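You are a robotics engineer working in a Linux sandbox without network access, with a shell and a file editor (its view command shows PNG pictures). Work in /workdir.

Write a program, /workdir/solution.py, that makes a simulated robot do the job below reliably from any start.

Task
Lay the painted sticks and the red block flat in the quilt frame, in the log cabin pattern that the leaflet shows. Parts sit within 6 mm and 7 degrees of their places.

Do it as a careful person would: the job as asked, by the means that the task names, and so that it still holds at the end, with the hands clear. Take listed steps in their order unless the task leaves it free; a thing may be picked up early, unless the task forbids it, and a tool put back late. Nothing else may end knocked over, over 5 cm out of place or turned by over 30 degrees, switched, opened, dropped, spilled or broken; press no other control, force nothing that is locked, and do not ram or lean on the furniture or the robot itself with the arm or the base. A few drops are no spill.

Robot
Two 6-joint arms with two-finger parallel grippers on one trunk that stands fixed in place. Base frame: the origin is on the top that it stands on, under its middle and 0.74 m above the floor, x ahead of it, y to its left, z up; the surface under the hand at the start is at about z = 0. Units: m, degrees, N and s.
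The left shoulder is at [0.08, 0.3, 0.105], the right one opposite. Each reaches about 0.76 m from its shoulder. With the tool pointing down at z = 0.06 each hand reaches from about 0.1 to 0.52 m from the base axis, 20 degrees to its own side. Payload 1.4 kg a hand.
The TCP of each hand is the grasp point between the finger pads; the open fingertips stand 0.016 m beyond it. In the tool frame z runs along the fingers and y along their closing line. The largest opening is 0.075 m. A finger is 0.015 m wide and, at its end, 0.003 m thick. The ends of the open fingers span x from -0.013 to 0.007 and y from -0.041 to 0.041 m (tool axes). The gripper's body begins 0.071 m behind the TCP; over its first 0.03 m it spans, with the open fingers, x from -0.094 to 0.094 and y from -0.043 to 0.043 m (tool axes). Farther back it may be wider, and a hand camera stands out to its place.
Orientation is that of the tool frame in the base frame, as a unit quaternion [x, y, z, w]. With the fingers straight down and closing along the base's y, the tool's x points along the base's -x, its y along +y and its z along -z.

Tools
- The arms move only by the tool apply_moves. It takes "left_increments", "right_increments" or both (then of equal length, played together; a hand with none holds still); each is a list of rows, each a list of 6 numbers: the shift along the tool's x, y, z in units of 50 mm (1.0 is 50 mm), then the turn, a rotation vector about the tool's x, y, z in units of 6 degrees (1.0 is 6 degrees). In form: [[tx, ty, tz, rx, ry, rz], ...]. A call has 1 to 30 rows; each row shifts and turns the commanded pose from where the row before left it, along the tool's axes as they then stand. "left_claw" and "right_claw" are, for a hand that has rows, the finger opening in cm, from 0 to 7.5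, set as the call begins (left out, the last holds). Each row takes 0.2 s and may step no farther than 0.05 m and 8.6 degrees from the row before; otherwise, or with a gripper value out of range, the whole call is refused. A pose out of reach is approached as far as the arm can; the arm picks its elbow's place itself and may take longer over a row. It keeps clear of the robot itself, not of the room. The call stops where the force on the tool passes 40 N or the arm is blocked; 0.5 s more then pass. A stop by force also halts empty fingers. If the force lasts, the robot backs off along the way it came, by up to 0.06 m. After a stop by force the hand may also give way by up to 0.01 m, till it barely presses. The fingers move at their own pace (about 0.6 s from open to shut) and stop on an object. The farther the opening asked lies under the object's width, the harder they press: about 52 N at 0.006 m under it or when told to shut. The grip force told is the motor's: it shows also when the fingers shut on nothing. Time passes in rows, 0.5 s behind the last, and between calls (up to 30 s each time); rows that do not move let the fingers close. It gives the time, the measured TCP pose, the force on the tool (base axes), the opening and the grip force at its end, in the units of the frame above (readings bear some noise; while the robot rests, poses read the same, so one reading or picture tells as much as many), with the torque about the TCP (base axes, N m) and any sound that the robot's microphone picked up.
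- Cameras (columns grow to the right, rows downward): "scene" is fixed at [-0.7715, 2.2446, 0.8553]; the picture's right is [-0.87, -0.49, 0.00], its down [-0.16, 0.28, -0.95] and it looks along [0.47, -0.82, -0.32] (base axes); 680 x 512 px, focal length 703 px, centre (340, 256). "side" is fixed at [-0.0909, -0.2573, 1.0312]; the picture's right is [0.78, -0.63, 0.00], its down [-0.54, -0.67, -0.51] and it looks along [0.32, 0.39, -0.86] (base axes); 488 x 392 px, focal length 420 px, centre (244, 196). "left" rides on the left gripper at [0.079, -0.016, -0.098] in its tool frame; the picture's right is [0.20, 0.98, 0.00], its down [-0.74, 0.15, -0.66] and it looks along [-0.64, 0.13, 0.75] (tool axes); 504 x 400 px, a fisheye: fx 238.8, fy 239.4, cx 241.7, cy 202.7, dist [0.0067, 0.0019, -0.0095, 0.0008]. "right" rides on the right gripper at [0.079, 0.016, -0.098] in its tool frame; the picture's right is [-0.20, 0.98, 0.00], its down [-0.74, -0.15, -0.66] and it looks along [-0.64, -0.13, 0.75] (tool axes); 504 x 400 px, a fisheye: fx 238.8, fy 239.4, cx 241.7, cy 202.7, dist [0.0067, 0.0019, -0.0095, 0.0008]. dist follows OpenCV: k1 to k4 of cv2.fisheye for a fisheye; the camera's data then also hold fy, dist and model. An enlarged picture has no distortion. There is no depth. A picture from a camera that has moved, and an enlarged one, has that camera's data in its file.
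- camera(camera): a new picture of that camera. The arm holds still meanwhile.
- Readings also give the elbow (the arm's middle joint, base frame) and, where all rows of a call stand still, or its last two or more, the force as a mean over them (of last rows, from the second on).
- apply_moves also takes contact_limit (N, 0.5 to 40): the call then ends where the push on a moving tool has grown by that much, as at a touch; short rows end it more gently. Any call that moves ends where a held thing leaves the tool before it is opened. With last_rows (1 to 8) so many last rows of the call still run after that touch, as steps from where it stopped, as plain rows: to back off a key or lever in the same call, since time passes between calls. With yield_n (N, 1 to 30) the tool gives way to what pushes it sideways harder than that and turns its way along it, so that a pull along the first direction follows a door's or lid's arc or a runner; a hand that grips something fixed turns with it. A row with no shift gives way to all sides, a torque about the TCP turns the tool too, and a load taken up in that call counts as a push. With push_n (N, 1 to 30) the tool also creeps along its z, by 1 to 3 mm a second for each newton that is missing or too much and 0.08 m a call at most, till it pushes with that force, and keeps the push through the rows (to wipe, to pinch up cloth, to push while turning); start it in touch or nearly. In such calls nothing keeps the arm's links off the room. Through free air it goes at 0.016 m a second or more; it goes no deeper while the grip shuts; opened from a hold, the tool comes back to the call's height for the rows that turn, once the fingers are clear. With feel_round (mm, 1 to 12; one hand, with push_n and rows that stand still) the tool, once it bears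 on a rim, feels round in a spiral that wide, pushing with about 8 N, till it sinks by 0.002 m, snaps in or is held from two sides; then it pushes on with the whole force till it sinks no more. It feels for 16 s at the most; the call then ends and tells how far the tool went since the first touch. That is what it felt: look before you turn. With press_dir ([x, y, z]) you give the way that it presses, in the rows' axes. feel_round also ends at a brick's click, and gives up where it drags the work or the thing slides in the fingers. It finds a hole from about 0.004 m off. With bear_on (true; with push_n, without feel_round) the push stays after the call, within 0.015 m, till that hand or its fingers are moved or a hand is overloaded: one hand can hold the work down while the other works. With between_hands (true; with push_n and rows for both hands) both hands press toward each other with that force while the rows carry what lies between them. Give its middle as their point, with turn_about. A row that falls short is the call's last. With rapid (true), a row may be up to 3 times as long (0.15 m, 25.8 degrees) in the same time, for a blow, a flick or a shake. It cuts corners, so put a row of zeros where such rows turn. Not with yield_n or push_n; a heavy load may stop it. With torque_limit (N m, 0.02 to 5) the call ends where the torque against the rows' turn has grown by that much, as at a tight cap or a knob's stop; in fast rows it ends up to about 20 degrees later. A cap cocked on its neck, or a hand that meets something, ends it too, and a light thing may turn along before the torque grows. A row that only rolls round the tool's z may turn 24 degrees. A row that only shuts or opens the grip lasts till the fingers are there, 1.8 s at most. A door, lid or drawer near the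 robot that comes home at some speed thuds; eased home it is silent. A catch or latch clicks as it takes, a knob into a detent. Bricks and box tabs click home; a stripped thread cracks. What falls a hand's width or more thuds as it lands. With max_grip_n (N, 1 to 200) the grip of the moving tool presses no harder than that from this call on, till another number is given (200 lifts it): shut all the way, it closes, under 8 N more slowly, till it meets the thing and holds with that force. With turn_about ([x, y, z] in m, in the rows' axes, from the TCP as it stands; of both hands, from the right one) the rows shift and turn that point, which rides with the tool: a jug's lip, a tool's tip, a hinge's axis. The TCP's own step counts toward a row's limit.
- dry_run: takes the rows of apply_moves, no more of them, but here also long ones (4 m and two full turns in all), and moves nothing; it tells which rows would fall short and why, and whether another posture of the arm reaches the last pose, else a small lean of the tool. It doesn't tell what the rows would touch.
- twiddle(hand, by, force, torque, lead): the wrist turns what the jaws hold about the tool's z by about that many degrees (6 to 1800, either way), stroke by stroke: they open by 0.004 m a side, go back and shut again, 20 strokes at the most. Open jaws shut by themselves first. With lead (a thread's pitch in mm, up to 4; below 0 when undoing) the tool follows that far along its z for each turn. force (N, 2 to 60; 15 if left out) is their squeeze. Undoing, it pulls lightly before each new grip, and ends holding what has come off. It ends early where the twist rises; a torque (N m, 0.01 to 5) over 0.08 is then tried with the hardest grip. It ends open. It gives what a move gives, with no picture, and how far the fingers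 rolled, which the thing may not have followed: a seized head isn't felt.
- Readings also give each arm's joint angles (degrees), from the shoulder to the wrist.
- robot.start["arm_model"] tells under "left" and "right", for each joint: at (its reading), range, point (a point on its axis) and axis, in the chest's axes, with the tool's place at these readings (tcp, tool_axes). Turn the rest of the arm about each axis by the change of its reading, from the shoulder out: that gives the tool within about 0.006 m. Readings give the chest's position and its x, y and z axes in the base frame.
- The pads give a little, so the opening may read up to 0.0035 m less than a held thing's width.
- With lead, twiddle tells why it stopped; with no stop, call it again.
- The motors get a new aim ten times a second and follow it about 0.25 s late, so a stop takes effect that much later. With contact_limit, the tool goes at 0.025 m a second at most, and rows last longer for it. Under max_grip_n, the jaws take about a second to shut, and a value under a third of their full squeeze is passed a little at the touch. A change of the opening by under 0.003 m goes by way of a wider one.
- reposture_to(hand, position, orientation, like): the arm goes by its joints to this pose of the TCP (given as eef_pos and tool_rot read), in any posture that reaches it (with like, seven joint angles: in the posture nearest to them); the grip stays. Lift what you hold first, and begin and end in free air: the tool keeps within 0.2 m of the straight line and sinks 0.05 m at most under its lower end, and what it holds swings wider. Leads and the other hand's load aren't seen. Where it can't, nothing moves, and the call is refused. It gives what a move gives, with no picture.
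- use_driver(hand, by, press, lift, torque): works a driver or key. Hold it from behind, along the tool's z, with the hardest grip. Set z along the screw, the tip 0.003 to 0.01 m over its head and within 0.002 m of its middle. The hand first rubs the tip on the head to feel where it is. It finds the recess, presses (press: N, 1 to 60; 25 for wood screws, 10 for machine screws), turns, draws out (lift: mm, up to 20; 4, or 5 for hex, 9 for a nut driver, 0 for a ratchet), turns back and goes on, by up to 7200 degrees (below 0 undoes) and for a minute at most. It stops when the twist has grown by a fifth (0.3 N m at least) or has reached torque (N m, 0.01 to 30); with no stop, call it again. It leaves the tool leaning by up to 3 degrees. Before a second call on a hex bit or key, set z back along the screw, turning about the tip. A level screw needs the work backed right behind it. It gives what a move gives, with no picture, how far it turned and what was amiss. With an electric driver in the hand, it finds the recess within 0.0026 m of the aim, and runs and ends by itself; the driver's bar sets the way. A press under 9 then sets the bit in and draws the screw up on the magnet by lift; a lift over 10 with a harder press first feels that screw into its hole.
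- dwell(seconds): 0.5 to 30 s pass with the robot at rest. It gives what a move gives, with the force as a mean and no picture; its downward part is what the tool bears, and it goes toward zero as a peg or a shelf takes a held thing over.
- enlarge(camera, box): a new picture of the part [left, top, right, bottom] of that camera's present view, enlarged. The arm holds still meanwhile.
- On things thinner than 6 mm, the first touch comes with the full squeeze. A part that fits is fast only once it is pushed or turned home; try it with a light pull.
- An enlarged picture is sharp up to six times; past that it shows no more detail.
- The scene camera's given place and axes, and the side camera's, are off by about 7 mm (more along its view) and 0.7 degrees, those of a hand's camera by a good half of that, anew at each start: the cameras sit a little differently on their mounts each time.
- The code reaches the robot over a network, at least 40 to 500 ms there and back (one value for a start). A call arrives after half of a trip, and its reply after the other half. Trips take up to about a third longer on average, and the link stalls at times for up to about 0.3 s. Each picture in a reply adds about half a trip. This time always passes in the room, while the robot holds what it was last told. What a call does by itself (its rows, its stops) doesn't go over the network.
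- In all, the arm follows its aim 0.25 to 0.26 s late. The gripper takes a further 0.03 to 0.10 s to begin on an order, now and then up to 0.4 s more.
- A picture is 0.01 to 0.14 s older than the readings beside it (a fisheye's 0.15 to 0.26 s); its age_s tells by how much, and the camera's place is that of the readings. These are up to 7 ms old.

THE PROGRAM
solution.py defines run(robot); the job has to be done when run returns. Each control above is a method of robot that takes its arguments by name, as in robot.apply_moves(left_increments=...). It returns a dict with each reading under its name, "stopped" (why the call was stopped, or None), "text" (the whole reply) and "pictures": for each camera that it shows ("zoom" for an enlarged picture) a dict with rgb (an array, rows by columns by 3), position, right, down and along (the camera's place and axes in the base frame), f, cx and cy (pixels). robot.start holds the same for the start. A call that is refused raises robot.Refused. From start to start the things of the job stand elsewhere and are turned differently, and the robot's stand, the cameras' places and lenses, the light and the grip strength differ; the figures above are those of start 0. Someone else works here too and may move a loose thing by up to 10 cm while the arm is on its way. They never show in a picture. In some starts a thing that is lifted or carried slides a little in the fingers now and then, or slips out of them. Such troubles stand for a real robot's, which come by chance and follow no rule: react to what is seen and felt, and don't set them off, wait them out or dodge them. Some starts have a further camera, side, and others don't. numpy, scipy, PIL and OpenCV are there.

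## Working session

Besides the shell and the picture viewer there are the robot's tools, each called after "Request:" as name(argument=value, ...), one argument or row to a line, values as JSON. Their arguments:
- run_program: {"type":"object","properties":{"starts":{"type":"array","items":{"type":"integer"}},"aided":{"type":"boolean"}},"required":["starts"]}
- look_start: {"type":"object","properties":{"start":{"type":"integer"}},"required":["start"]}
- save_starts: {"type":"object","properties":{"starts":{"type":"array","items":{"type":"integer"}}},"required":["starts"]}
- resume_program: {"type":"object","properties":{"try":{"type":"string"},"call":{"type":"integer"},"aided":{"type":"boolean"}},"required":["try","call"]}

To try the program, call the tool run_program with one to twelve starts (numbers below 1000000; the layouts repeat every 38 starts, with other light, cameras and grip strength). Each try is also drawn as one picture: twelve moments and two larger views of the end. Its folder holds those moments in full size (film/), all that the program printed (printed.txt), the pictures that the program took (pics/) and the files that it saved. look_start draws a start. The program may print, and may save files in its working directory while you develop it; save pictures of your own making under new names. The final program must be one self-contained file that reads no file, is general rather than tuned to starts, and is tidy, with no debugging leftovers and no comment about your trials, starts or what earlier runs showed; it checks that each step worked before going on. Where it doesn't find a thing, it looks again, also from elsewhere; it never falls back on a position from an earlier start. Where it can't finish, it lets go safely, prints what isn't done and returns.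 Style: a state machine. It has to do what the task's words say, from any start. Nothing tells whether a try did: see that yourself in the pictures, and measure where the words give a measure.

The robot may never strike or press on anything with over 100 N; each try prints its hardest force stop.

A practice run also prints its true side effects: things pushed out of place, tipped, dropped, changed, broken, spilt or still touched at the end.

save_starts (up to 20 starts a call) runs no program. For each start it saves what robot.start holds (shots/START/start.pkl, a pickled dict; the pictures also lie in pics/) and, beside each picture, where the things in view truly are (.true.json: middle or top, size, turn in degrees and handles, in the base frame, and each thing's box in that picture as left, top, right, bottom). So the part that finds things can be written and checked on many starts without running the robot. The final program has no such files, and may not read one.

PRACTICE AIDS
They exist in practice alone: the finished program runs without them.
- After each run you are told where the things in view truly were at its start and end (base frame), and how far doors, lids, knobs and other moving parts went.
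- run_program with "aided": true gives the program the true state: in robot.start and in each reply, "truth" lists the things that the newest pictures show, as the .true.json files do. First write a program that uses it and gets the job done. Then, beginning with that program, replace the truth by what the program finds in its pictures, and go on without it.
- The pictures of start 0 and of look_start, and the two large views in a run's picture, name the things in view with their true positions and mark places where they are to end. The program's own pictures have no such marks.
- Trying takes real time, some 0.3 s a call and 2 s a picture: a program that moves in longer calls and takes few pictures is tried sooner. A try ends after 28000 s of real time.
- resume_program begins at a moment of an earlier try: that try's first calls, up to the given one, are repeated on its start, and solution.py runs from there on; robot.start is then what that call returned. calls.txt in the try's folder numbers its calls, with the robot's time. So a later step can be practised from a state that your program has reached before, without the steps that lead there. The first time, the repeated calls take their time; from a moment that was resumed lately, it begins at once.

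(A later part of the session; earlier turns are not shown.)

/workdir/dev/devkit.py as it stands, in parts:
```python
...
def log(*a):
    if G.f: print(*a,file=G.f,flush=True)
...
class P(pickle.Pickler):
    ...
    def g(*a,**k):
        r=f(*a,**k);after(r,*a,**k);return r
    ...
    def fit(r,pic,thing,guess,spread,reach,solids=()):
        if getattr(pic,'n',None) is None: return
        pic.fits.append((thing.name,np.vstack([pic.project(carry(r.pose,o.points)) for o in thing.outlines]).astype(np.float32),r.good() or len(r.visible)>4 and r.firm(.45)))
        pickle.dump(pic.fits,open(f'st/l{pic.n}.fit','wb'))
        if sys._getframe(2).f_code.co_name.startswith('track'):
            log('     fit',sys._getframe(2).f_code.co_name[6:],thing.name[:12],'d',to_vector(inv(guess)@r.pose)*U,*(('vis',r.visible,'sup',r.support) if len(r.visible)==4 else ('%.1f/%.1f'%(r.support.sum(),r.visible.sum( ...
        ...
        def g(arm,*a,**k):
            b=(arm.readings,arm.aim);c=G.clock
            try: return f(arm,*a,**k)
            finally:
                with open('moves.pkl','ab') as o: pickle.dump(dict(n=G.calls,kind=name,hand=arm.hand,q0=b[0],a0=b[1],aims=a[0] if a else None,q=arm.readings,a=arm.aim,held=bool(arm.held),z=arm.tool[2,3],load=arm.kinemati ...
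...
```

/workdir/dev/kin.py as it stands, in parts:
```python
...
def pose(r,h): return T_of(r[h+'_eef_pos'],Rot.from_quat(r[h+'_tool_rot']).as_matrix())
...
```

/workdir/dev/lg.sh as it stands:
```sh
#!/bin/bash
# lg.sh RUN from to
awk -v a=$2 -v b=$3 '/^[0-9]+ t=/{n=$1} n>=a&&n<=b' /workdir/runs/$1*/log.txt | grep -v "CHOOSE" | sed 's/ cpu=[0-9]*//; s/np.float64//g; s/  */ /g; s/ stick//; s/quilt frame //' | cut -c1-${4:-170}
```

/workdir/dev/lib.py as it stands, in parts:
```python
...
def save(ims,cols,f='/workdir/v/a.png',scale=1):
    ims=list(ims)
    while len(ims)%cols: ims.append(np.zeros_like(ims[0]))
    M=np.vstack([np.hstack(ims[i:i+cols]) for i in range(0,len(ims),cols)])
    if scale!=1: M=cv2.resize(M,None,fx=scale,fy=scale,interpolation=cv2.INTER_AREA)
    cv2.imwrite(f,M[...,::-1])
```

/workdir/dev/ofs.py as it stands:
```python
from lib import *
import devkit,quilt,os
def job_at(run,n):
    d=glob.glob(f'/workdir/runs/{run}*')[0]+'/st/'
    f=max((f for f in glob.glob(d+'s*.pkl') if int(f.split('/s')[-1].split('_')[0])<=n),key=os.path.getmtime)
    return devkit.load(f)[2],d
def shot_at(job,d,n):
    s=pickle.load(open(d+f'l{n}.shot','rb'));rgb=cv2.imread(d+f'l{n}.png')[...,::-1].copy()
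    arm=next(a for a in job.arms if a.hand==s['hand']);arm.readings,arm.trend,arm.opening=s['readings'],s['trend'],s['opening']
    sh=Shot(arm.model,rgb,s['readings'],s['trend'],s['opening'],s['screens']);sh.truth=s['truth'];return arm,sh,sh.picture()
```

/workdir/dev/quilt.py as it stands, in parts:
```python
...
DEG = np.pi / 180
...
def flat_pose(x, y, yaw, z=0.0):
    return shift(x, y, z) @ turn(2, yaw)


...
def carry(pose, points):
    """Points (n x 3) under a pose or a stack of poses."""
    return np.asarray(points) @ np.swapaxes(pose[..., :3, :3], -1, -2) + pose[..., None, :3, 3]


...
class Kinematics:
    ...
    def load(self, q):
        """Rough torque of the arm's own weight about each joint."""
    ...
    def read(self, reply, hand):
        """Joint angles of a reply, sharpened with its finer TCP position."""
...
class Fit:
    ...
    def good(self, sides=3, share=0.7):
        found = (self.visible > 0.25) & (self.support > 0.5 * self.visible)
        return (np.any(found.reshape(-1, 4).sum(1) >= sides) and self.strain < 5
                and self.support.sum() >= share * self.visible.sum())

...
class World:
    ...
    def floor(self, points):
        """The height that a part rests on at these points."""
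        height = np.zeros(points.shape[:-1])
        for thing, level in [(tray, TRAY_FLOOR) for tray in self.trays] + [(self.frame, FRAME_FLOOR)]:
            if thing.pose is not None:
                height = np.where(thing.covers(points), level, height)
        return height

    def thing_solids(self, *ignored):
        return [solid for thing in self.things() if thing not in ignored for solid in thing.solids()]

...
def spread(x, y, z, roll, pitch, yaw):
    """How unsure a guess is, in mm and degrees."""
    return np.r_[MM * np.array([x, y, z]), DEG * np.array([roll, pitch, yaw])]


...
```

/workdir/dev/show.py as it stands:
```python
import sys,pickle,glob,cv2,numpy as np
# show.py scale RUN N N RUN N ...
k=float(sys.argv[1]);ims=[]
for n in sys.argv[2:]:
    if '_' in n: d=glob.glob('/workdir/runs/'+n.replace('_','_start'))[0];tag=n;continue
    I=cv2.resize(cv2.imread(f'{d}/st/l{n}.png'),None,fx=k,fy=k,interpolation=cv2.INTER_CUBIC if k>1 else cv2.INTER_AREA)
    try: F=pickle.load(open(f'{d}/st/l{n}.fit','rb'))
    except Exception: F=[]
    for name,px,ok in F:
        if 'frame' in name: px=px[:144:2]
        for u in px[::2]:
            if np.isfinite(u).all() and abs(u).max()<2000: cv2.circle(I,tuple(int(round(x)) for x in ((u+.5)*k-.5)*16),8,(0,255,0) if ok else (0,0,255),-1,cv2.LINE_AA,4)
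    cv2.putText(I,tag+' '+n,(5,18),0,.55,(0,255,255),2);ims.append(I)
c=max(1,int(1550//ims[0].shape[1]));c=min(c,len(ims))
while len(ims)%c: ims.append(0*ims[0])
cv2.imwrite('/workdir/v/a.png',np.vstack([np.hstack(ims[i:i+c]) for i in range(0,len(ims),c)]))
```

View /workdir/v/a.png

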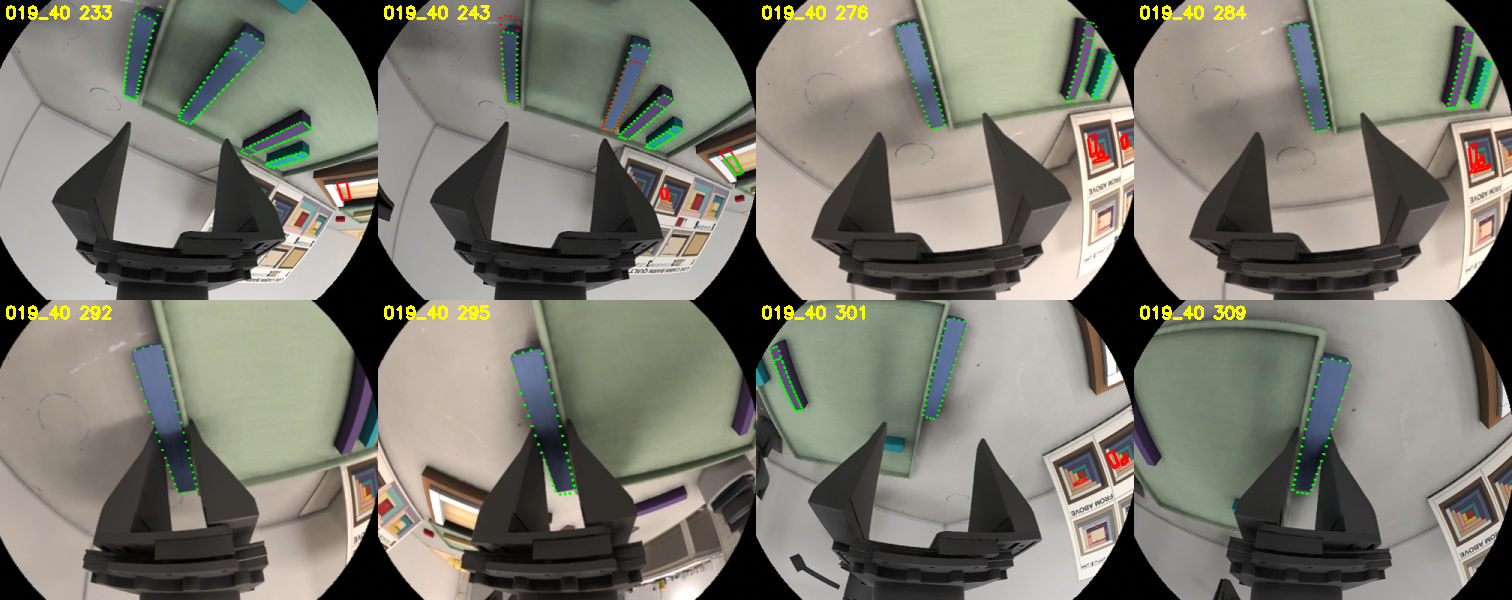

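```bash
cd /workdir; dev/lg.sh 019_start39 438 445 150 | head -30; grep -n "seen\|leaflet" runs/019_start39/log.txt | head -3 | cut -c1-400; python - <<'E'
import pickle,glob,numpy as np
fs=sorted(glob.glob('/workdir/runs/019_start39/st/l*.shot'),key=lambda f:int(f.split('/l')[-1][:-5]));last={}
for f in fs:
    T=pickle.load(open(f,'rb'))['truth']
    for n in('short purple stick','long purple stick'):
        if n in T:
            c=np.array(T[n]['centre'])
            if n not in last or abs(c-last[n]).max()>.0008: print(f.split('/')[-1],n,c,T[n]['yaw'],T[n]['tilt'])
            last[n]=c
E
```

```text
438 t=914 PLAN long purple 
438 t=914 APPROACH long purple at [381. -65.8 9. ] yaw 113 right direct grasp [ 0. -0. 14.5] z [-0.0, 0.0, -1.0] open 35
 look 440 right tcp [388. -61.7 101.3]
 fit part long purple d [ 2.7 0.2 0.3 0. 0.1 -0. ] vis [1. 1. 1. 1.] sup [1. 0.7 0. 0.7] str 0.1
 DEV 441 [-0.2 -1. 0.9 -0.8 -0.5 0.5] q [ 23.4 16.4 84.6 71.8 -13.3 110.4]
 anchor 442 resync
 look 443 right tcp [379. -72.7 84.4]
 fit part long purple d [ 0.9 -0.3 1.1 0.1 -0.1 0. ] vis [1. 1. 1. 1.] sup [1. 0.7 0. 0.6] str 0.6
443 t=926 SEARCH long purple 
 look 445 right tcp [171.4 -75.8 259.8]
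 look 448 right tcp [125.7 -81.5 234.6]
 look 451 right tcp [ 369.7 -336.7 157.9]
 look 455 right tcp [ 83.1 139. 248.6]
 DEV 457 [ 0.1 -0.7 1. 0.2 -0.3 -0.1] q [ 53. -26.2 87.5 84.5 -7. -82.6]
 anchor 458 resync
 look 459 right tcp [ 228.7 -106.1 260.1]
 look 461 right tcp [ 261.9 -493.2 232.4]
 look 463 right tcp [ 305.2 -378.3 224.4]
 DEV 464 [-0.4 -0.2 0.7 -0.9 0.1 -0. ] q [-56.9 -42.2 122.3 60.4 3.4 -35.8]
 anchor 465 resync
 look 466 right tcp [ 137.8 -500.3 136.6]
 DEV 468 [-0.8 -0.5 -0.7 0.5 -0.9 -0.4] q [ 26.3 -11.9 73. 88.4 -9.2 -3.6]
 anchor 469 resync
 look 470 left tcp [286.8 438.7 253.6]
 look 472 left tcp [ 89.5 564.9 171.7]
 look 475 left tcp [114.5 63.5 221.4]
 look 478 left tcp [355.9 -18.1 194.8]
 look 480 left tcp [253.2 407.3 153.8]
 look 483 left tcp [ 51.6 63.6 176.1]
 look 486 left tcp [301. 143.5 246.5]
44:   leaflet [537.5 -26.7] trays [(array([349.5, 282.5]), np.float64(160.0), np.float64(140.0)), (array([ 346.5, -295. ]), np.float64(160.0), np.float64(141.0))] frame [210.6   8.4] [11, 8]
45:   seen {'lbla': (7, 7), 'sbla': (1, 1), 'lwhi': (13, 13), 'swhi': (5, 5), 'lblu': (4, 4), 'sblu': (10, 10), 'lbei': (9, 9), 'sbei': (11, 11), 'lpur': (10, 10), 'spur': (9, 9), 'lpin': (15, 15), 'spin': (3, 3), 'ltea': (8, 8), 'stea': (9, 9), 'lyel': (2, 2), 'syel': (12, 12), 'rred': (8, 8)}
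517:   TROUBLE it is not to be seen
l6.shot short purple stick [ 0.249 -0.271  0.014] -169.0 0
l6.shot long purple stick [ 0.384 -0.065  0.009] 113.0 0
l339.shot short purple stick [ 0.248 -0.273  0.026] -169.0 4
l344.shot short purple stick [ 0.279 -0.274  0.025] -137.0 4
l344.shot long purple stick [ 0.383 -0.064  0.009] 113.0 0
```

```bash
cd /workdir; dev/lg.sh 019_start39 328 344 170 | head -30; python dev/show.py 1 019_39 440 443 $(dev/lg.sh 019_start39 328 344 | grep look | awk '{print $2}' | head -4 | tr '\n' ' ')
```

```text
328 t=684 PLAN short blue 
330 t=684 APPROACH short blue at [ 297.6 -170.5 14. ] yaw 1 right direct grasp [43.1 0. 15.1] z [-0.13, 0.0, -0.99] open 35
 look 333 right tcp [ 316.2 -180.1 120.4]
333 t=690 GRASP short blue 
 go 335 settle miss [ 0.7 -0.4 0.7] F [-3.8, -1.1, -1.1]
 go 336 grasp miss [-1.1 0.3 -0.4] F [-0.3, -0.5, 2.3]
 fingers 337 0.0 -> 21.4
 DEV 338 [ 0. -1.7 -0.6 -0.8 -0. -0.1] q [19.6 23.7 80.1 81.4 -5.5 19.2]
 look 339 right tcp [ 338.1 -167.6 50.4]
 fit hold short blue s d [-0. -2.2 0.2 0.4 0.2 0.1] vis [1. 0.7 0. 0.7] sup [0. 0.7 0. 0.7] str 0.5
 fit hold short blue s d [-0. -2.2 -0.3 0.5 1.5 -0.1] vis [1. 0.7 0. 0.7] sup [0. 0.7 0. 0.6] str 0.5
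339 t=705 BRING short blue 
 look 344 right tcp [172.1 54.9 159.9]
 fit frame d [-0.3 -0.1 0.5 0.2 -0.3 -0. ] 15.6/17.6 0.87 firm str 0.6
344 t=715 INSERT short blue 
 way ((-1, 0), (0.011))
 look 348 right tcp [171.4 57.1 70.7]
 fit hold short blue s d [ 0. 0.7 -0.6 0.1 0. 0.1] vis [0.5 0.6 0. 0.7] sup [0. 0.5 0. 0.6] str 0.8
 fit hold short blue s d [-0. 0.3 -2.9 0.2 0.7 -0. ] vis [0.5 0.6 0. 0.7] sup [0. 0.6 0. 0.6] str 1.5
 fit frame d [ 0.6 -0.3 0.2 -0.3 -0.2 -0. ] 9.4/10.8 0.88 firm str 0.6
 go 349 settle miss [-1.2 -1.2 -0.6] F [-1.3, 0.8, 1.4]
 go 350 settle miss [-0.9 -2. -0.5] F [-0.7, -2.6, -0.9]
 go 351 settle miss [-2. 0.2 -0.5] F [0.1, -2.4, 0.5]
 go 352 insert miss [-0.9 -0.8 0.1] F [-0.9, 0.6, 1.4]
 go 353 insert miss [-5.4 -1.2 -1. ] F [-2.5, -4.4, -0.5]
 go 354 insert miss [-2.7 -1.5 -1.9] F [1.1, 4.4, 1.3]
 go 355 insert miss [-0.6 -1.9 8.8] F [-0.5, 2.3, 6.9]
 look 356 right tcp [172.7 56.8 41.4]
 fit hold short blue s d [-0. 0.4 -0.3 0. 0.2 0.3] vis [0.5 0.6 0. 0.7] sup [0. 0.5 0. 0.5] str 0.5
 fit hold short blue s d [ 0. 0.2 -1.7 0.1 2.3 0. ] vis [0.5 0.6 0. 0.7] sup [0. 0.6 0. 0.6] str 0.9
```

View /workdir/v/a.png

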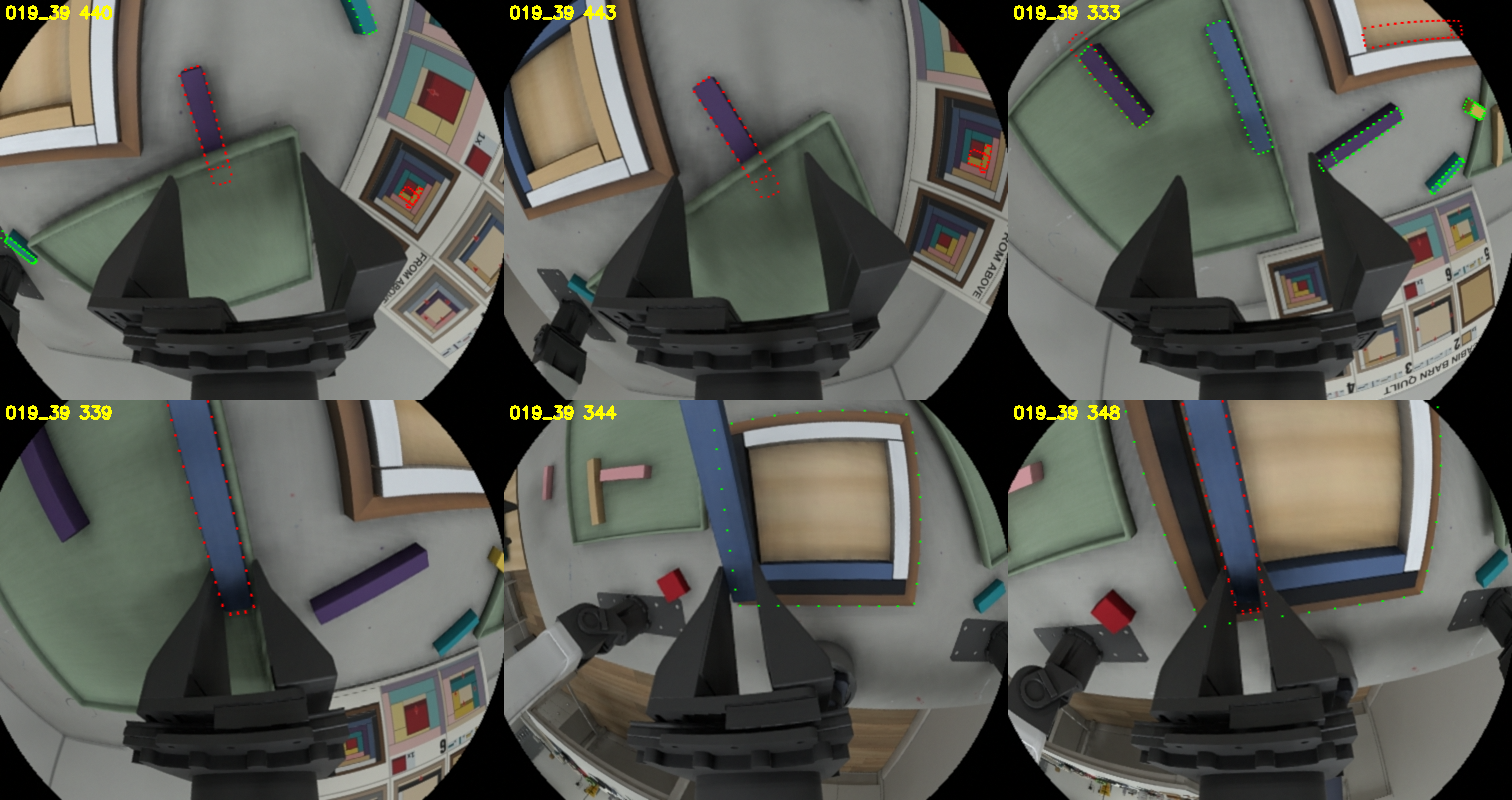

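```bash
cd /workdir; echo 43; dev/lg.sh 019_start43 335 394 150 | grep -v "fit hold\|fit frame\|look" | head -60;  dev/lg.sh 019_start43 472 490 220 | head -24
```

```text
43
347 t=767 CHECK short blue 
 fit part short blue s d [ 0. -0.8 0.3 0. 0.1 1. ] vis [1. 1. 1. 1.] sup [0. 0. 0. 0.1] str 0.2
 fit part short blue s d [ 7.3 -9.5 0.3 -0.2 -2. -6.2] vis [1. 1. 1. 0.8] sup [1. 1. 1. 0.8] str 2.0
 offset [ 7.3 16.5 0.3 -0.2 -2. -6.2]
351 t=776 PLAN short blue 
351 t=776 APPROACH short blue at [227.8 146.2 21. ] yaw 164 left direct grasp [-13.7 -0. 14.5] z [-0.0, 0.0, -1.0] open 30
 fit part short blue s d [-4.8 9. -0.9 -0. -2.5 6.2] vis [1. 1. 1. 1.] sup [0.8 0.8 0.8 1. ] str 2.5
354 t=785 CHECK short blue 
 fit part short blue s d [-0.6 1.5 0.9 0.1 -1.1 1.2] vis [1. 1. 1. 1.] sup [1. 0.9 0.8 1. ] str 1.1
 offset [ 2.9 27.5 0. -0.5 -5.6 1.3]
356 t=789 PRESS short blue 
 DEV 358 [-0.1 1.7 3.2 -3.7 0.4 0.2] q [-57.5 -5.2 111.9 75.5 1.5 38.5]
 go 358 press miss [ 3.2 -1.4 16.4] F [2.0, -2.5, 18.7]
 go 359 press miss [0.5 0.8 0.8] F [0.1, -0.1, -2.6]
359 t=800 CHECK short blue 
 fit part short blue s d [ 0. -0.6 1.1 0.2 -0.3 2.2] vis [1. 1. 0. 0.9] sup [0. 0.5 0. 0.7] str 0.5
 fit part short blue s d [2.2 0.2 1.4 0.1 0.1 3.6] vis [1. 1. 1. 1.] sup [0.2 0.6 1. 0.9] str 0.7
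 fit part short blue s d [ 0.1 4.3 -1.4 0.5 -2.8 3.9] vis [1. 1. 1. 1.] sup [0.8 0.9 1. 0.7] str 2.8
 offset [ 2.8 31.8 -0.8 0.2 -2.8 5.2]
365 t=812 PUSH short blue 
 go 367 push miss [-1. 0.2 -0.8] F [-1.4, -0.6, 2.1]
 go 368 push miss [ 0.2 -2.6 0.6] F [1.7, -3.1, 1.4]
 go 369 push miss [-1.4 0.1 -0.7] F [0.7, 1.1, -1.6]
369 t=825 CHECK short blue 
 fit part short blue s d [ 4. 1.4 1.5 -0.2 0.4 2.6] vis [1. 1. 1. 1.] sup [0.7 0.6 1. 0.9] str 0.8
 offset [ 4. 1.4 1.5 -0.2 0.4 2.6]
371 t=828 PLAN short blue 
371 t=828 DRAG short blue at [235. 159. 20.5] yaw 173
 DEV 373 [ 0. 1.3 -1.3 0. -0.3 -0. ] q [63.2 35.4 49.8 80.7 -2.4 83.2]
 anchor 374 resync
 fit part short blue s d [-3.9 -1.8 1. 0.1 -0.5 -2.5] vis [1. 1. 1. 1.] sup [1. 0.7 0. 0.9] str 0.5
 fit part short blue s d [-1.8 -2.6 -3.1 -0. -1.5 -2.9] vis [1. 1. 1. 1.] sup [1. 0.9 1. 1. ] str 1.5
 DEV 379 [-0.1 2.4 0.6 -0.3 0.3 -0.1] q [62.8 42.9 48.2 81.1 -3.3 82. ]
 go 379 drag miss [-0. 3. 17.1] F [-2.0, -5.0, 4.9]
 DEV 380 [-0.2 0.7 1.4 1.2 1.7 -0.4] q [61.4 40.7 51.9 81.9 -3.5 81.7]
 go 380 drag miss [ 1.3 12.5 15.9] F [3.3, 4.6, 5.6]
 DEV 381 [-0. -1.1 0.1 -0.4 -0.1 -0.3] q [61.2 37.3 52.3 82.8 -2.9 81.6]
 DEV 382 [ 0.2 -1.4 0.4 0.2 0.4 -0.1] q [61.7 33. 52.9 83.7 -2.3 81.6]
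 anchor 383 resync
384 t=860 CHECK short blue 
 fit part short blue s d [-1.2 1.2 -3. -0.1 0.1 -0.1] vis [1. 0.7 1. 0.6] sup [1. 0.7 1. 0.6] str 1.5
 offset [-0.3 12.6 -0.1 -0.5 -0. -0.1]
386 t=866 PUSH short blue 
 go 389 push miss [ 0.3 0.9 -1. ] F [0.3, 1.5, 1.9]
 go 390 push miss [-1. -2.1 0.4] F [2.3, -3.4, 0.5]
 go 391 push miss [-0.2 0.7 0.2] F [-0.6, 0.6, -1.3]
391 t=883 CHECK short blue 
 fit part short blue s d [-0.9 1. 0.1 0. -0.1 -0.4] vis [1. 1. 1. 1.] sup [1. 1. 1. 1.] str 0.1
 offset [-0.9 1. 0.1 0. -0.1 -0.4]
394 t=887 PLAN long beige 
472 t=1047 PLAN long purple 
472 t=1047 APPROACH long purple at [ 438. -166.8 14.4] yaw 0 left direct grasp [-32.6 0. 14.1] z [0.71, 0.0, -0.71] open 35
 look 474 left tcp [ 400.2 -153.8 102.6]
 fit part long purple d [-1.3 0.4 0.3 -0.2 -0.8 0. ] vis [1. 1. 1. 1.] sup [1. 1. 0.3 1. ] str 0.8
474 t=1052 GRASP long purple 
 DEV 475 [-0.3 0.6 1.7 -1.3 -0.7 -1.1] q [-60.7 55.6 30.4 66.9 -36.3 -53.7]
 anchor 476 resync
 SHORT 477 row 2 (row 2: the arm would meet the other arm; short by 0.005 m and 1.0 degrees) q [60.7, 56.3, 0.0, 43.2, 54.1, 126.3, 54.1]
 anchor 478 send
 TROUBLE the left arm fell short of its mark
478 t=1059 RECOVER long purple 
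 fingers 479 38.8 -> 38.7
 DEV 480 [-0. -1.4 0.5 -0.5 -0.1 0. ] q [-60.6 54.7 29. 68.3 -36.2 -54.1]
 anchor 481 recover
481 t=1063 PLAN long purple 
481 t=1063 APPROACH long purple at [ 436.7 -166.3 14.7] yaw 0 left direct grasp [-32.6 0. 14.1] z [0.71, 0.0, -0.71] open 35
 DEV 482 [-0. -1.6 1.5 -0.3 0.3 0.2] q [-60.6 50.6 32.7 70.5 -34.1 -46. ]
 anchor 483 resync
 look 484 left tcp [ 395.4 -149.3 86. ]
484 t=1067 GRASP long purple 
 SHORT 486 row 2 (row 2: the arm would meet the other arm; short by 0.004 m and 1.0 degrees) q [60.5, 57.3, 0.0, 40.9, 56.2, 125.7, 55.1]
 anchor 487 send
 TROUBLE the left arm fell short of its mark
487 t=1072 RECOVER long purple 
```

```bash
cd /workdir; python dev/show.py 1 019_43 349 351 354 356 361 365; dev/lg.sh 019_start43 333 346 150 | tail -14; python - <<'E'
import pickle,glob,numpy as np
fs=sorted(glob.glob('/workdir/runs/019_start43/st/l*.shot'),key=lambda f:int(f.split('/l')[-1][:-5]));last={}
for f in fs:
    T=pickle.load(open(f,'rb'))['truth']
    if 345<int(f.split('/l')[-1][:-5])<395:
        n='short blue stick';print(f.split('/')[-1],T[n]['centre'],T[n]['yaw'],T[n]['tilt'],end=' | ')
E
```

```text
 go 338 settle miss [ 0.1 -1.2 -2.9] F [0.9, 3.1, 0.9]
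 go 339 settle miss [-1.4 1.5 3.6] F [0.6, 0.2, 1.0]
 go 340 insert miss [-0.2 -0.5 -0.7] F [-0.4, 1.1, 1.7]
 go 341 insert miss [-0.9 0.3 1.8] F [0.1, -6.0, -2.1]
 DEV 342 [ 0.2 -0.7 1.1 -0.8 0.1 0.3] q [ 79.8 44.1 48.7 88.9 17.5 -92.7]
 go 342 insert miss [-0.5 1.1 2.2] F [1.5, 4.6, 0.0]
 DEV 343 [-0.2 -0.4 0.9 -0.6 -1. -0.6] q [ 78.2 43.9 49. 88.4 13.7 -94. ]
 go 343 insert miss [1.5 0.7 4.2] F [1.1, 6.0, 2.6]
 DEV 344 [-0.3 1.5 1.5 -1.5 -0.9 -0.4] q [ 78. 43.3 50.9 86.3 13.6 -94.5]
 go 344 insert miss [ 0.1 1.6 13.5] F [-1.3, 1.7, 6.3]
 look 345 right tcp [235.6 137.3 48. ]
 fit hold short blue s d [ 0. -0.1 -0.1 0. -0.1 -0.1] vis [0. 0.3 1. 0.3] sup [0. 0.3 1. 0.3] str 0.2
 fingers 346 25.0 -> 24.6
 go 347 let_go miss [-0.6 -0. -2.7] F [0.9, -0.3, -2.6]
l349.shot [0.217, 0.135, 0.029] 170.0 9 | l351.shot [0.217, 0.135, 0.029] 170.0 9 | l354.shot [0.217, 0.135, 0.029] 170.0 9 | l356.shot [0.217, 0.135, 0.029] 170.0 9 | l361.shot [0.219, 0.135, 0.029] 170.0 8 | l363.shot [0.219, 0.135, 0.029] 170.0 8 | l365.shot [0.219, 0.135, 0.029] 170.0 8 | l371.shot [0.225, 0.158, 0.029] 170.0 8 | l375.shot [0.225, 0.158, 0.029] 170.0 8 | l377.shot [0.225, 0.158, 0.029] 170.0 8 | l384.shot [0.227, 0.145, 0.02] 170.0 90 | l386.shot [0.227, 0.145, 0.02] 170.0 90 | l394.shot [0.23, 0.156, 0.02] 170.0 90 | 
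```

View /workdir/v/a.png

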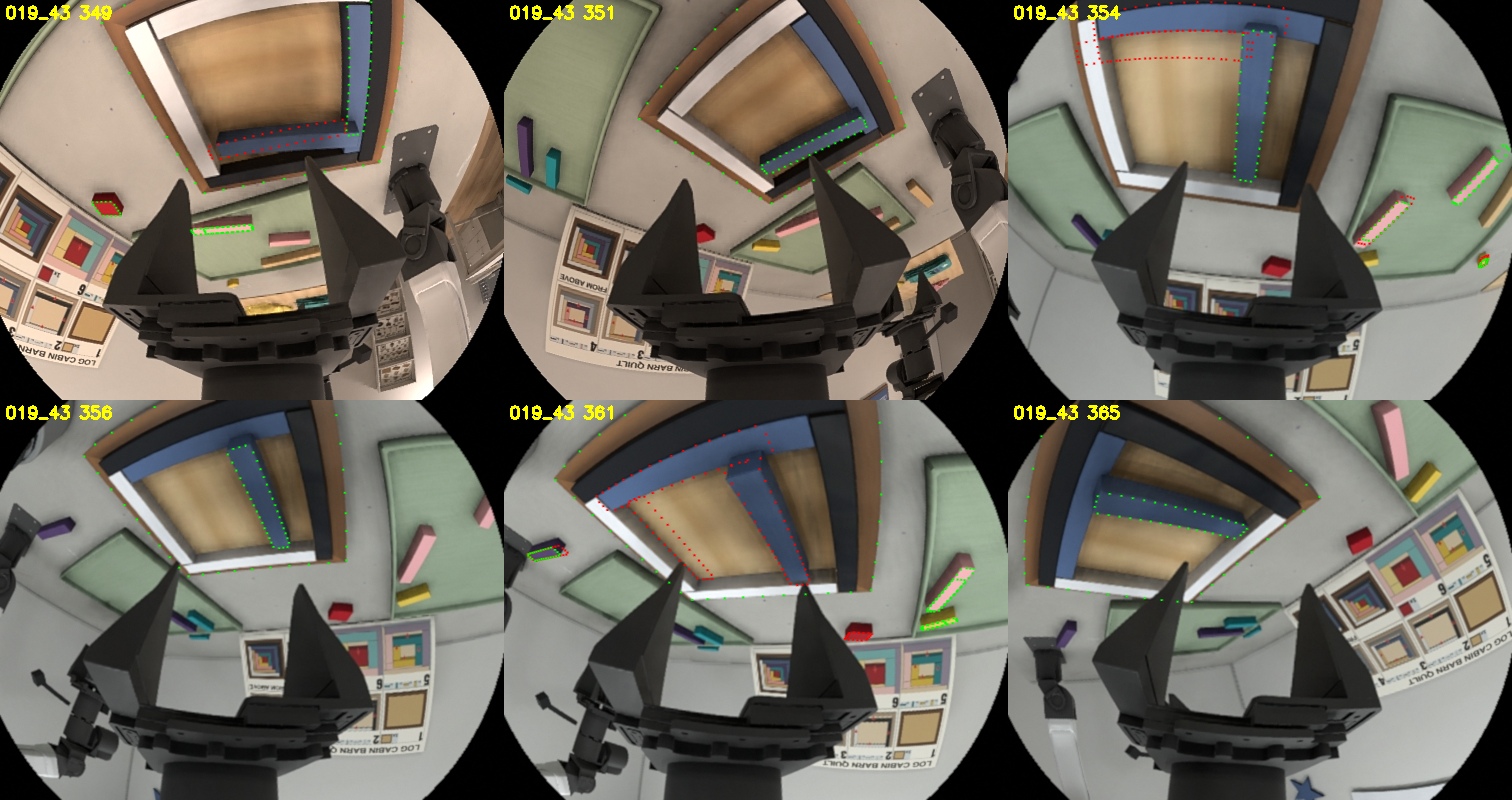

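```bash
cd /workdir/dev; cat > mv.py <<'E'
from lib import *
def moves(pat):
    out=[]
    for d in sorted(glob.glob(f'/workdir/runs/{pat}*')):
        f=open(d+'/moves.pkl','rb')
        while 1:
            try: m=pickle.load(f)
            except EOFError: break
            m['run']=d.split('start')[-1];out.append(m)
    return out
E
cat > t37.py <<'E'
from mv import *
M=moves('019');S=[m for m in M if m['kind']=='send' and m['z']>.05 and len(m['aims'])>2 and len(m['aims'])<30]
print(len(M),len(S))
L=np.array([m['a']-m['q'] for m in S])/DEG;W=np.array([m['load'] for m in S]);Q=np.array([m['q'] for m in S])/DEG
V=np.array([m['aims'][-1]-m['aims'][max(-6,-len(m['aims']))] for m in S])/DEG;run=np.array([m['run']+m['hand'][0] for m in S])
for j in range(6):
    for s in(-1,1):
        m=(V[:,j]*s>1.5)&(abs(L).max(1)<3)
        A=np.c_[np.ones(m.sum()),W[m,j]];c=np.linalg.lstsq(A,L[m,j],rcond=None)[0]
        print(j,s,m.sum(),'mean %.2f sd %.2f'%(L[m,j].mean(),L[m,j].std()),c,'res %.2f'%(L[m,j]-A@c).std(),'by run',np.array([np.median(L[m&(run==r),j]) for r in sorted(set(run))[:10]]))
I=np.full((800,1500,3),255,np.uint8)
for j in range(6):
    x=Q[:,2];ox,oy=(j%3)*500,(j//3)*400
    for v in(-2,-1,0,1,2): cv2.line(I,(ox,oy+200-v*80),(ox+490,oy+200-v*80),(200,200,200))
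    for a,b,v in zip(x,L[:,j],V[:,j]):
        if abs(v)>1.5: cv2.circle(I,(int(ox+a*3.4),int(oy+200-np.clip(b,-2.4,2.4)*80)),2,(255,0,0) if v>0 else (0,0,255),-1)
save([I],1)
E
python t37.py
```

```text
3583 1982
0 -1 401 mean -0.27 sd 0.20 [-0.27  0.  ] res 0.20 by run [-0.22 -0.24 -0.25 -0.27 -0.29 -0.31 -0.37 -0.2  -0.25 -0.35]
0 1 400 mean 0.24 sd 0.20 [0.24 0.  ] res 0.20 by run [0.23 0.16 0.24 0.2  0.35 0.24 0.32 0.21 0.21 0.26]
1 -1 645 mean -0.57 sd 0.32 [-0.28 -0.07] res 0.24 by run [-0.5  -0.49 -0.52 -0.43 -0.42 -0.61 -0.56 -0.67 -0.57 -0.65]
1 1 604 mean 0.58 sd 0.29 [0.3  0.04] res 0.27 by run [0.61 0.57 0.58 0.41 0.51 0.76 0.51 0.73 0.47 0.64]
2 -1 608 mean -0.61 sd 0.36 [-0.66  0.01] res 0.36 by run [-0.62 -0.74 -0.64 -0.52 -0.57 -0.55 -0.55 -0.84 -0.55 -0.71]
2 1 441 mean 0.47 sd 0.26 [-0.09  0.1 ] res 0.26 by run [0.55 0.52 0.42 0.54 0.44 0.56 0.36 0.37 0.5  0.48]
3 -1 381 mean -0.44 sd 0.29 [-0.37 -0.15] res 0.28 by run [-0.54 -0.51 -0.43 -0.45 -0.45 -0.65 -0.2  -0.43 -0.4  -0.42]
3 1 519 mean 0.40 sd 0.23 [ 0.41 -0.03] res 0.23 by run [0.33 0.42 0.35 0.39 0.42 0.43 0.3  0.48 0.45 0.42]
4 -1 297 mean -0.45 sd 0.21 [-0.42 -0.31] res 0.21 by run [-0.46 -0.5  -0.44 -0.47 -0.31 -0.51 -0.49 -0.41 -0.39 -0.48]
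4 1 303 mean 0.45 sd 0.22 [ 0.43 -0.21] res 0.22 by run [0.5  0.55 0.53 0.4  0.38 0.47 0.36 0.42 0.49 0.38]
5 -1 496 mean -0.39 sd 0.22 [-0.39  0.  ] res 0.22 by run [-0.35 -0.29 -0.33 -0.52 -0.39 -0.41 -0.41 -0.31 -0.32 -0.35]
5 1 492 mean 0.37 sd 0.23 [0.37 0.  ] res 0.23 by run [0.41 0.42 0.42 0.36 0.44 0.36 0.24 0.35 0.38 0.29]
```

View /workdir/v/a.png

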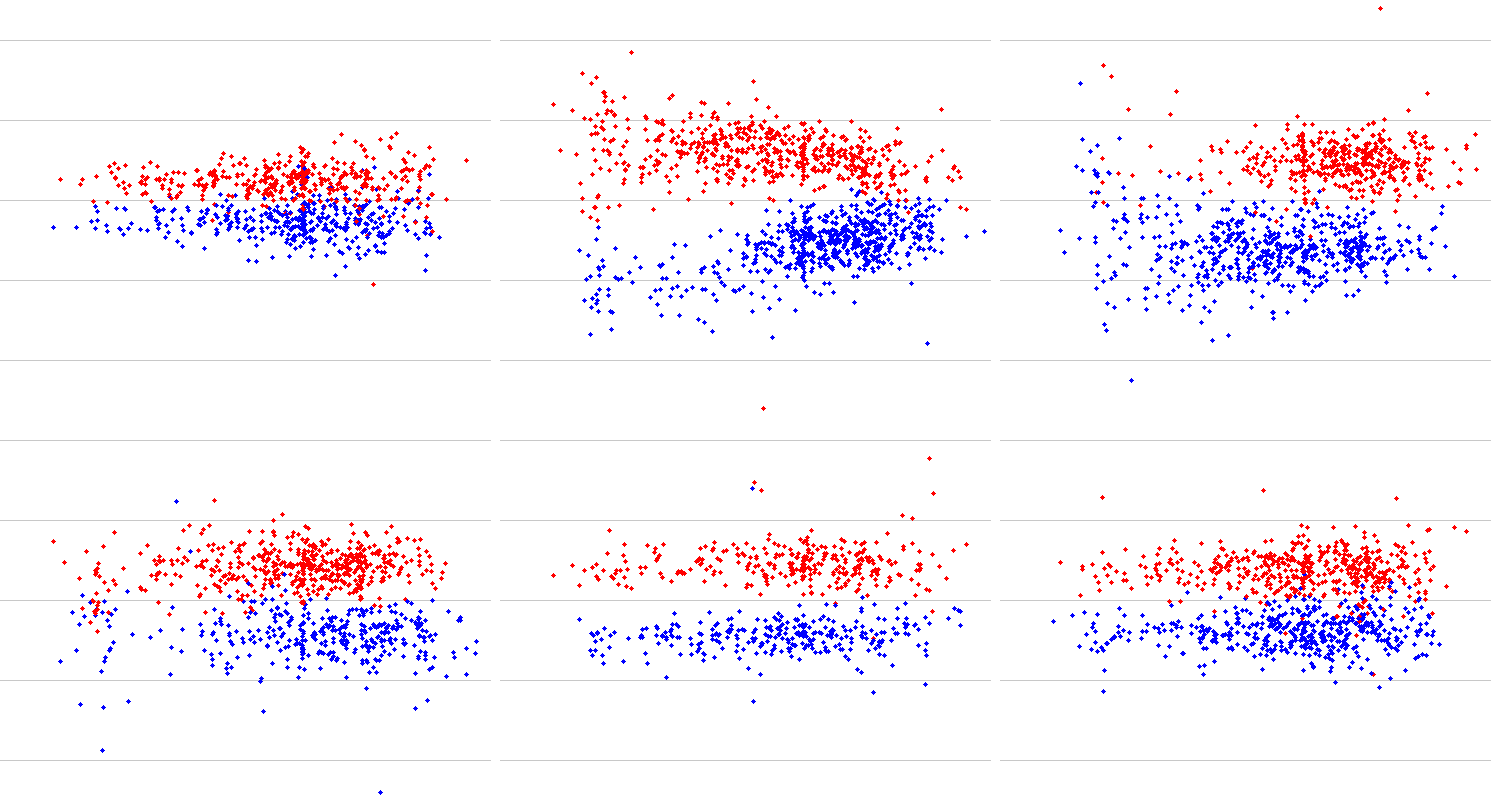

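```bash
cd /workdir/dev; cat > t38.py <<'E'
from mv import *
M=moves('019')
def band(m):
    b=np.array([.26,.3,.54,.42,.45,.38]);b[1]+=.058*abs(m['load'][1]);return b
R=[]
for key in sorted({(m['run'],m['hand']) for m in M}):
    prev=np.full(6,np.nan);since=0
    for m in [m for m in M if (m['run'],m['hand'])==key]:
        if m['kind']=='anchor': prev=np.full(6,np.nan);since=0;continue
        since+=1
        if m['z']<.05 or not 2<len(m['aims'])<30: continue
        v=(m['aims'][-1]-m['aims'][max(-6,-len(m['aims']))])/DEG
        r=np.where(abs(v)>1.5,(m['a']-m['q'])/DEG-np.sign(v)*band(m),np.nan);r[abs(r)>1.5]=np.nan
        R.append((r,prev.copy(),np.full(6,since),v,np.full(6,m['q'][2]/DEG)));prev=np.where(np.isnan(r),prev,r)
R=np.array(R)
for j in range(6):
    r,p,s,v,e=R[:,:,j].T;m=np.isfinite(r+p)
    print(j,'corr %.2f'%np.corrcoef(r[m],p[m])[0,1],'sd by since',np.array([np.nanstd(r[(s>=a)&(s<b)]) for a,b in[(1,2),(2,4),(4,8),(8,16),(16,99)]]),'signed mean by speed',np.array([np.nanmean((r*np.sign(v))[(abs(v)>=a)&(abs(v)<b)]) for a,b in[(1.5,3),(3,6),(6,12),(12,50)]]),'mean by elbow',np.array([np.nanmean(r[(e>=a)&(e<b)]) for a,b in[(0,32),(32,40),(40,60),(60,90),(90,150)]]))
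k=('9','left');ms=[m for m in M if (m['run'],m['hand'])==k][60:84]
for m in ms: print(m['n'],m['kind'],m['who'][-3:-1],'dq',(m['q']-m['q0'])/DEG,'lead',(m['a']-m['q'])/DEG,'z%.0f'%(m['z']*1e3))
E
python t38.py
```

```text
0 corr 0.13 sd by since [0.16 0.17 0.2  0.21 0.21] signed mean by speed [-0.01 -0.01 -0.    0.  ] mean by elbow [-0.05  0.01 -0.03 -0.01 -0.02]
1 corr 0.09 sd by since [0.4  0.26 0.24 0.21 0.24] signed mean by speed [-0.08 -0.04 -0.07  0.  ] mean by elbow [-0.23 -0.17 -0.17 -0.08 -0.03]
2 corr 0.21 sd by since [0.43 0.33 0.28 0.28 0.3 ] signed mean by speed [ 0.   -0.    0.04  0.04] mean by elbow [ 0.25  0.13 -0.09 -0.1  -0.07]
3 corr 0.21 sd by since [0.29 0.25 0.21 0.22 0.25] signed mean by speed [-0.04  0.01  0.1   0.11] mean by elbow [-0.2  -0.02  0.   -0.01 -0.02]
4 corr -0.05 sd by since [0.16 0.16 0.22 0.2  0.22] signed mean by speed [-0.06  0.02  0.07  0.08] mean by elbow [-0.08 -0.07 -0.02  0.01  0.  ]
5 corr 0.17 sd by since [0.24 0.2  0.21 0.22 0.24] signed mean by speed [-0.04 -0.03  0.02  0.01] mean by elbow [-0.05 -0.03 -0.02 -0.   -0.01]
159 send ['g', 'go'] dq [ 0.45  1.3   0.56 -0.55  0.53  0.7 ] lead [ 0.53  0.56  0.13 -0.05  0.5   0.49] z53
160 send ['g', 'go'] dq [ 0.04  0.04 -0.43  0.34  0.08  0.  ] lead [ 0.49  0.52 -0.59  0.43  0.42  0.49] z54
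161 send ['g', 'go'] dq [-0.03 -0.07  0.49 -0.25 -0.18 -0.  ] lead [ 0.52  0.3   0.06 -0.11  0.09  0.49] z53
162 send ['g', 'go'] dq [ 0.06  0.11  0.99 -1.22  0.12  0.09] lead [ 0.45  0.87  0.15 -0.41  0.48  0.39] z48
163 send ['g', 'go'] dq [ 0.43  1.72 -2.19  1.29 -0.02  0.3 ] lead [ 0.57  0.7  -1.02 -0.2  -0.21  0.62] z48
164 send ['g', 'go'] dq [-1.01 -3.22  5.25 -5.73 -1.39 -0.81] lead [-0.1  -0.96  0.71 -0.87 -0.48 -0.55] z40
165 send ['g', 'go'] dq [-1.07 -3.61  5.33 -5.76 -1.72 -1.49] lead [-0.12 -0.58  0.95 -0.68 -0.27 -0.22] z34
167 send ['let_go', 'g'] dq [-0.1  -0.02  0.19 -0.09 -0.1   0.  ] lead [-0.02 -0.55  0.76 -0.59 -0.17 -0.22] z33
168 send ['g', 'go'] dq [ 0.26 -1.59 -4.21  5.78  0.12  0.09] lead [ 0.31 -0.53 -0.6   0.44  0.08  0.35] z60
169 send ['looks_at', 'travel'] dq [ -3.56 -35.72  22.98 -16.99  -5.23  41.41] lead [ 0.04 -0.41  0.64 -0.9  -0.21  0.51] z119
170 anchor ['travel', 'resync'] dq [ 0.05 -0.04  0.02  0.06  0.03 -0.01] lead [-0.05  0.04 -0.02 -0.06 -0.03  0.01] z119
172 send ['push', 'travel'] dq [  0.75  36.7  -25.07  17.43   4.77 -44.19] lead [ 0.15  0.59 -0.57  0.31  0.43 -0.59] z63
173 send ['g', 'go'] dq [-0.31  1.39  4.35 -5.75 -0.09 -0.4 ] lead [-0.18  0.69  0.37 -0.41  0.04 -0.23] z37
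174 send ['g', 'go'] dq [ 2.96 -1.5   2.12 -0.57  0.12  2.89] lead [ 0.27 -0.72  0.69 -0.43 -0.12  0.43] z36
175 send ['g', 'go'] dq [-0.7  -0.59 -5.09  6.   -0.   -0.7 ] lead [-0.18 -1.15 -0.2   0.24 -0.43 -0.16] z61
176 send ['looks_at', 'travel'] dq [ -1.46 -19.37  11.63  -7.1   -0.02  30.41] lead [-0.22 -0.7   0.49 -0.39  0.14  0.62] z101
178 send ['looks_at', 'travel'] dq [ 39.78  19.64 -14.15   4.11  -1.19  11.8 ] lead [ 0.3   0.51 -0.6   0.31 -0.15  0.29] z68
180 send ['grasp', 'travel'] dq [-0.31  3.86 -1.57 -1.91  0.61 -4.3 ] lead [-0.17  0.51 -0.5  -0.46  0.32 -0.53] z53
181 send ['g', 'go'] dq [ 0.24  3.23 -1.89  2.76 -0.32 -0.5 ] lead [ 0.2   0.92 -0.84  0.75 -0.16 -0.04] z44
182 send ['g', 'go'] dq [-0.25  0.27 -0.19  0.16  0.12  0.19] lead [-0.17  0.64 -0.66  0.59  0.51  0.52] z43
183 send ['g', 'go'] dq [ 0.33  0.77  2.26 -2.92  0.19  0.2 ] lead [ 0.12  0.78  0.47 -0.45  0.32  0.32] z29
184 send ['grasp', 'g'] dq [ 0.01  0.38 -0.01  0.1   0.09  0.  ] lead [ 0.12  0.4   0.48 -0.56  0.23  0.32] z27
185 send ['g', 'grasp'] dq [-0.08 -5.5   0.13 -0.07  0.09  0.  ] lead [ 0.2  -0.66  0.29 -0.23  0.14  0.32] z56
187 send ['put_down', 'travel'] dq [ 59.3  -16.02  21.31  -0.87  -1.65  76.39] lead [ 0.59 -0.46  0.25 -0.08 -0.17  0.56] z49
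```

```bash
cd /workdir/dev; cat > t39.py <<'E'
from mv import *
M=moves('019')
def band(m):
    b=np.array([.26,.3,.54,.42,.45,.38]);b[1]+=.058*abs(m['load'][1]);return b
P=np.exp(np.linspace(np.log(.5),np.log(200),6000))
for key in [('9','left'),('46','left'),('41','left'),('48','left'),('39','right')]:
    R=[]
    for m in [m for m in M if (m['run'],m['hand'])==key]:
        if m['kind']=='anchor' or m['z']<.045 or not 2<len(m['aims'])<30: continue
        v=(m['aims'][-1]-m['aims'][max(-6,-len(m['aims']))])/DEG
        r=np.where(abs(v)>1.2,(m['a']-m['q'])/DEG-np.sign(v)*band(m),np.nan);r[abs(r)>1]=np.nan
        R.append((r,m['q']/DEG,np.sign(v)))
    R=np.array(R);out=[]
    for j in range(6):
        r,q,s=R[:,:,j].T;m=np.isfinite(r);r,q,s=r[m]-r[m].mean(),q[m],s[m]
        E=np.exp(2j*np.pi*q/P[:,None]);a=abs(E@r)*2/len(r);b=abs(E@(r*s))*2/len(r)
        out.append('n%d sd%.2f P%.2f a%.2f|P%.2f b%.2f'%(len(r),r.std(),P[a.argmax()],a.max(),P[b.argmax()],b.max()))
    print(key,*out,sep='\n   ')
E
python t39.py
```

```text
('9', 'left')
   n86 sd0.18 P0.70 a0.09|P0.51 b0.10
   n150 sd0.21 P1.96 a0.09|P1.09 b0.08
   n155 sd0.26 P19.50 a0.09|P0.61 b0.09
   n133 sd0.27 P1.60 a0.09|P0.76 b0.10
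   n49 sd0.22 P0.60 a0.13|P0.68 b0.16
   n117 sd0.21 P0.59 a0.10|P0.80 b0.11
('46', 'left')
   n102 sd0.22 P17.19 a0.10|P0.57 b0.09
   n189 sd0.25 P0.56 a0.09|P0.55 b0.09
   n147 sd0.27 P2.13 a0.11|P1.04 b0.11
   n157 sd0.25 P0.96 a0.09|P0.68 b0.09
   n71 sd0.27 P0.88 a0.16|P7.54 b0.17
   n128 sd0.24 P0.84 a0.12|P0.64 b0.11
('41', 'left')
   n103 sd0.19 P0.52 a0.12|P0.62 b0.08
   n190 sd0.26 P1.05 a0.09|P3.38 b0.09
   n149 sd0.26 P21.57 a0.12|P0.83 b0.10
   n154 sd0.27 P1.78 a0.11|P1.81 b0.11
   n68 sd0.25 P8.80 a0.16|P1.26 b0.14
   n123 sd0.23 P0.79 a0.10|P0.66 b0.10
('48', 'left')
   n104 sd0.18 P2.76 a0.09|P0.78 b0.08
   n213 sd0.19 P0.51 a0.06|P138.63 b0.07
   n167 sd0.25 P0.78 a0.09|P1.17 b0.12
   n168 sd0.22 P0.58 a0.07|P0.57 b0.07
   n79 sd0.25 P25.89 a0.13|P0.79 b0.13
   n137 sd0.21 P0.73 a0.10|P0.52 b0.09
('39', 'right')
   n98 sd0.20 P200.00 a0.11|P1.97 b0.12
   n117 sd0.22 P2.25 a0.12|P0.57 b0.10
   n104 sd0.32 P3.80 a0.14|P0.79 b0.15
   n80 sd0.22 P0.82 a0.14|P0.81 b0.16
   n72 sd0.18 P0.84 a0.13|P52.25 b0.12
   n104 sd0.20 P5.43 a0.10|P10.92 b0.10
```

```bash
cd /workdir/dev; cat > t40.py <<'E'
from ofs import *
import re
R=[]
for run in ['019_start43','019_start9','019_start46']:
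    L=open(f'/workdir/runs/{run}/log.txt').read().split('\n');st=None;ns=[]
    for l in L:
        m=re.match(r'(\d+) t=\d+ cpu=\d+ ([A-Z_]+) (\w+ \w+)',l)
        if m: st=m[2];name=m[3]
        if l.startswith('   look') and st in('CHECK','APPROACH'): ns.append((int(l.split()[1]),st,name))
    for n,st,name in ns:
        job,d=job_at(run,n-1);arm,sh,pic=shot_at(job,d,n);w=job.world;p=job.part
        if p.name not in sh.truth: continue
        t=sh.truth[p.name];g=flat_pose(*t['centre'][:2],t['yaw']*DEG,t['centre'][2]);g[2,3]=p.rest+w.floor(g[:3,3])
        so=sh.screens+w.thing_solids(p)
        f0=pic.fit(p,g,spread(6,6,2,1,1,5),10,so)
        f=pic.fit(p,f0.pose,spread(8,8,10,2,8,5),5,so)
        e=carry(f.pose,[(p.half[0],0,0),(-p.half[0],0,0)])[:,2]-g[2,3]
        sd=np.sqrt(np.diag(np.linalg.inv(f.weight+np.diag(spread(8,8,10,2,8,5)**-2))))*U
        if t['tilt'] not in(0,90): print(run[-2:],n,'tilt',t['tilt'],'ends',e*1e3,'sd',sd[[2,4]],'xy',(f.pose[:2,3]-t['centre'][:2])*1e3,'sup',f.support,'flat strain %.1f'%f0.strain)
        elif f.good(4,.8): R.append((p.half[0]*2e3,*(e*1e3),sd[2],sd[4],f0.strain,st=='CHECK'))
R=np.array(R);print(len(R))
for a,b in[(30,60),(60,100),(100,190)]:
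  for c in(0,1):
    r=R[(R[:,0]>=a)&(R[:,0]<b)&(R[:,6]==c)];print(a,b,c,len(r),'mean',r[:,1:3].mean().round(1),'sd',r[:,1:3].std().round(1),'max',abs(r[:,1:3]).max().round(1),'diff sd',np.diff(r[:,1:3]).std().round(1),'pred',r[:,3:5].mean(0),'strain',np.percentile(r[:,5],[50,90,100]))
E
python t40.py
```

```text
bash:  3946 Killed                     python t40.py
```

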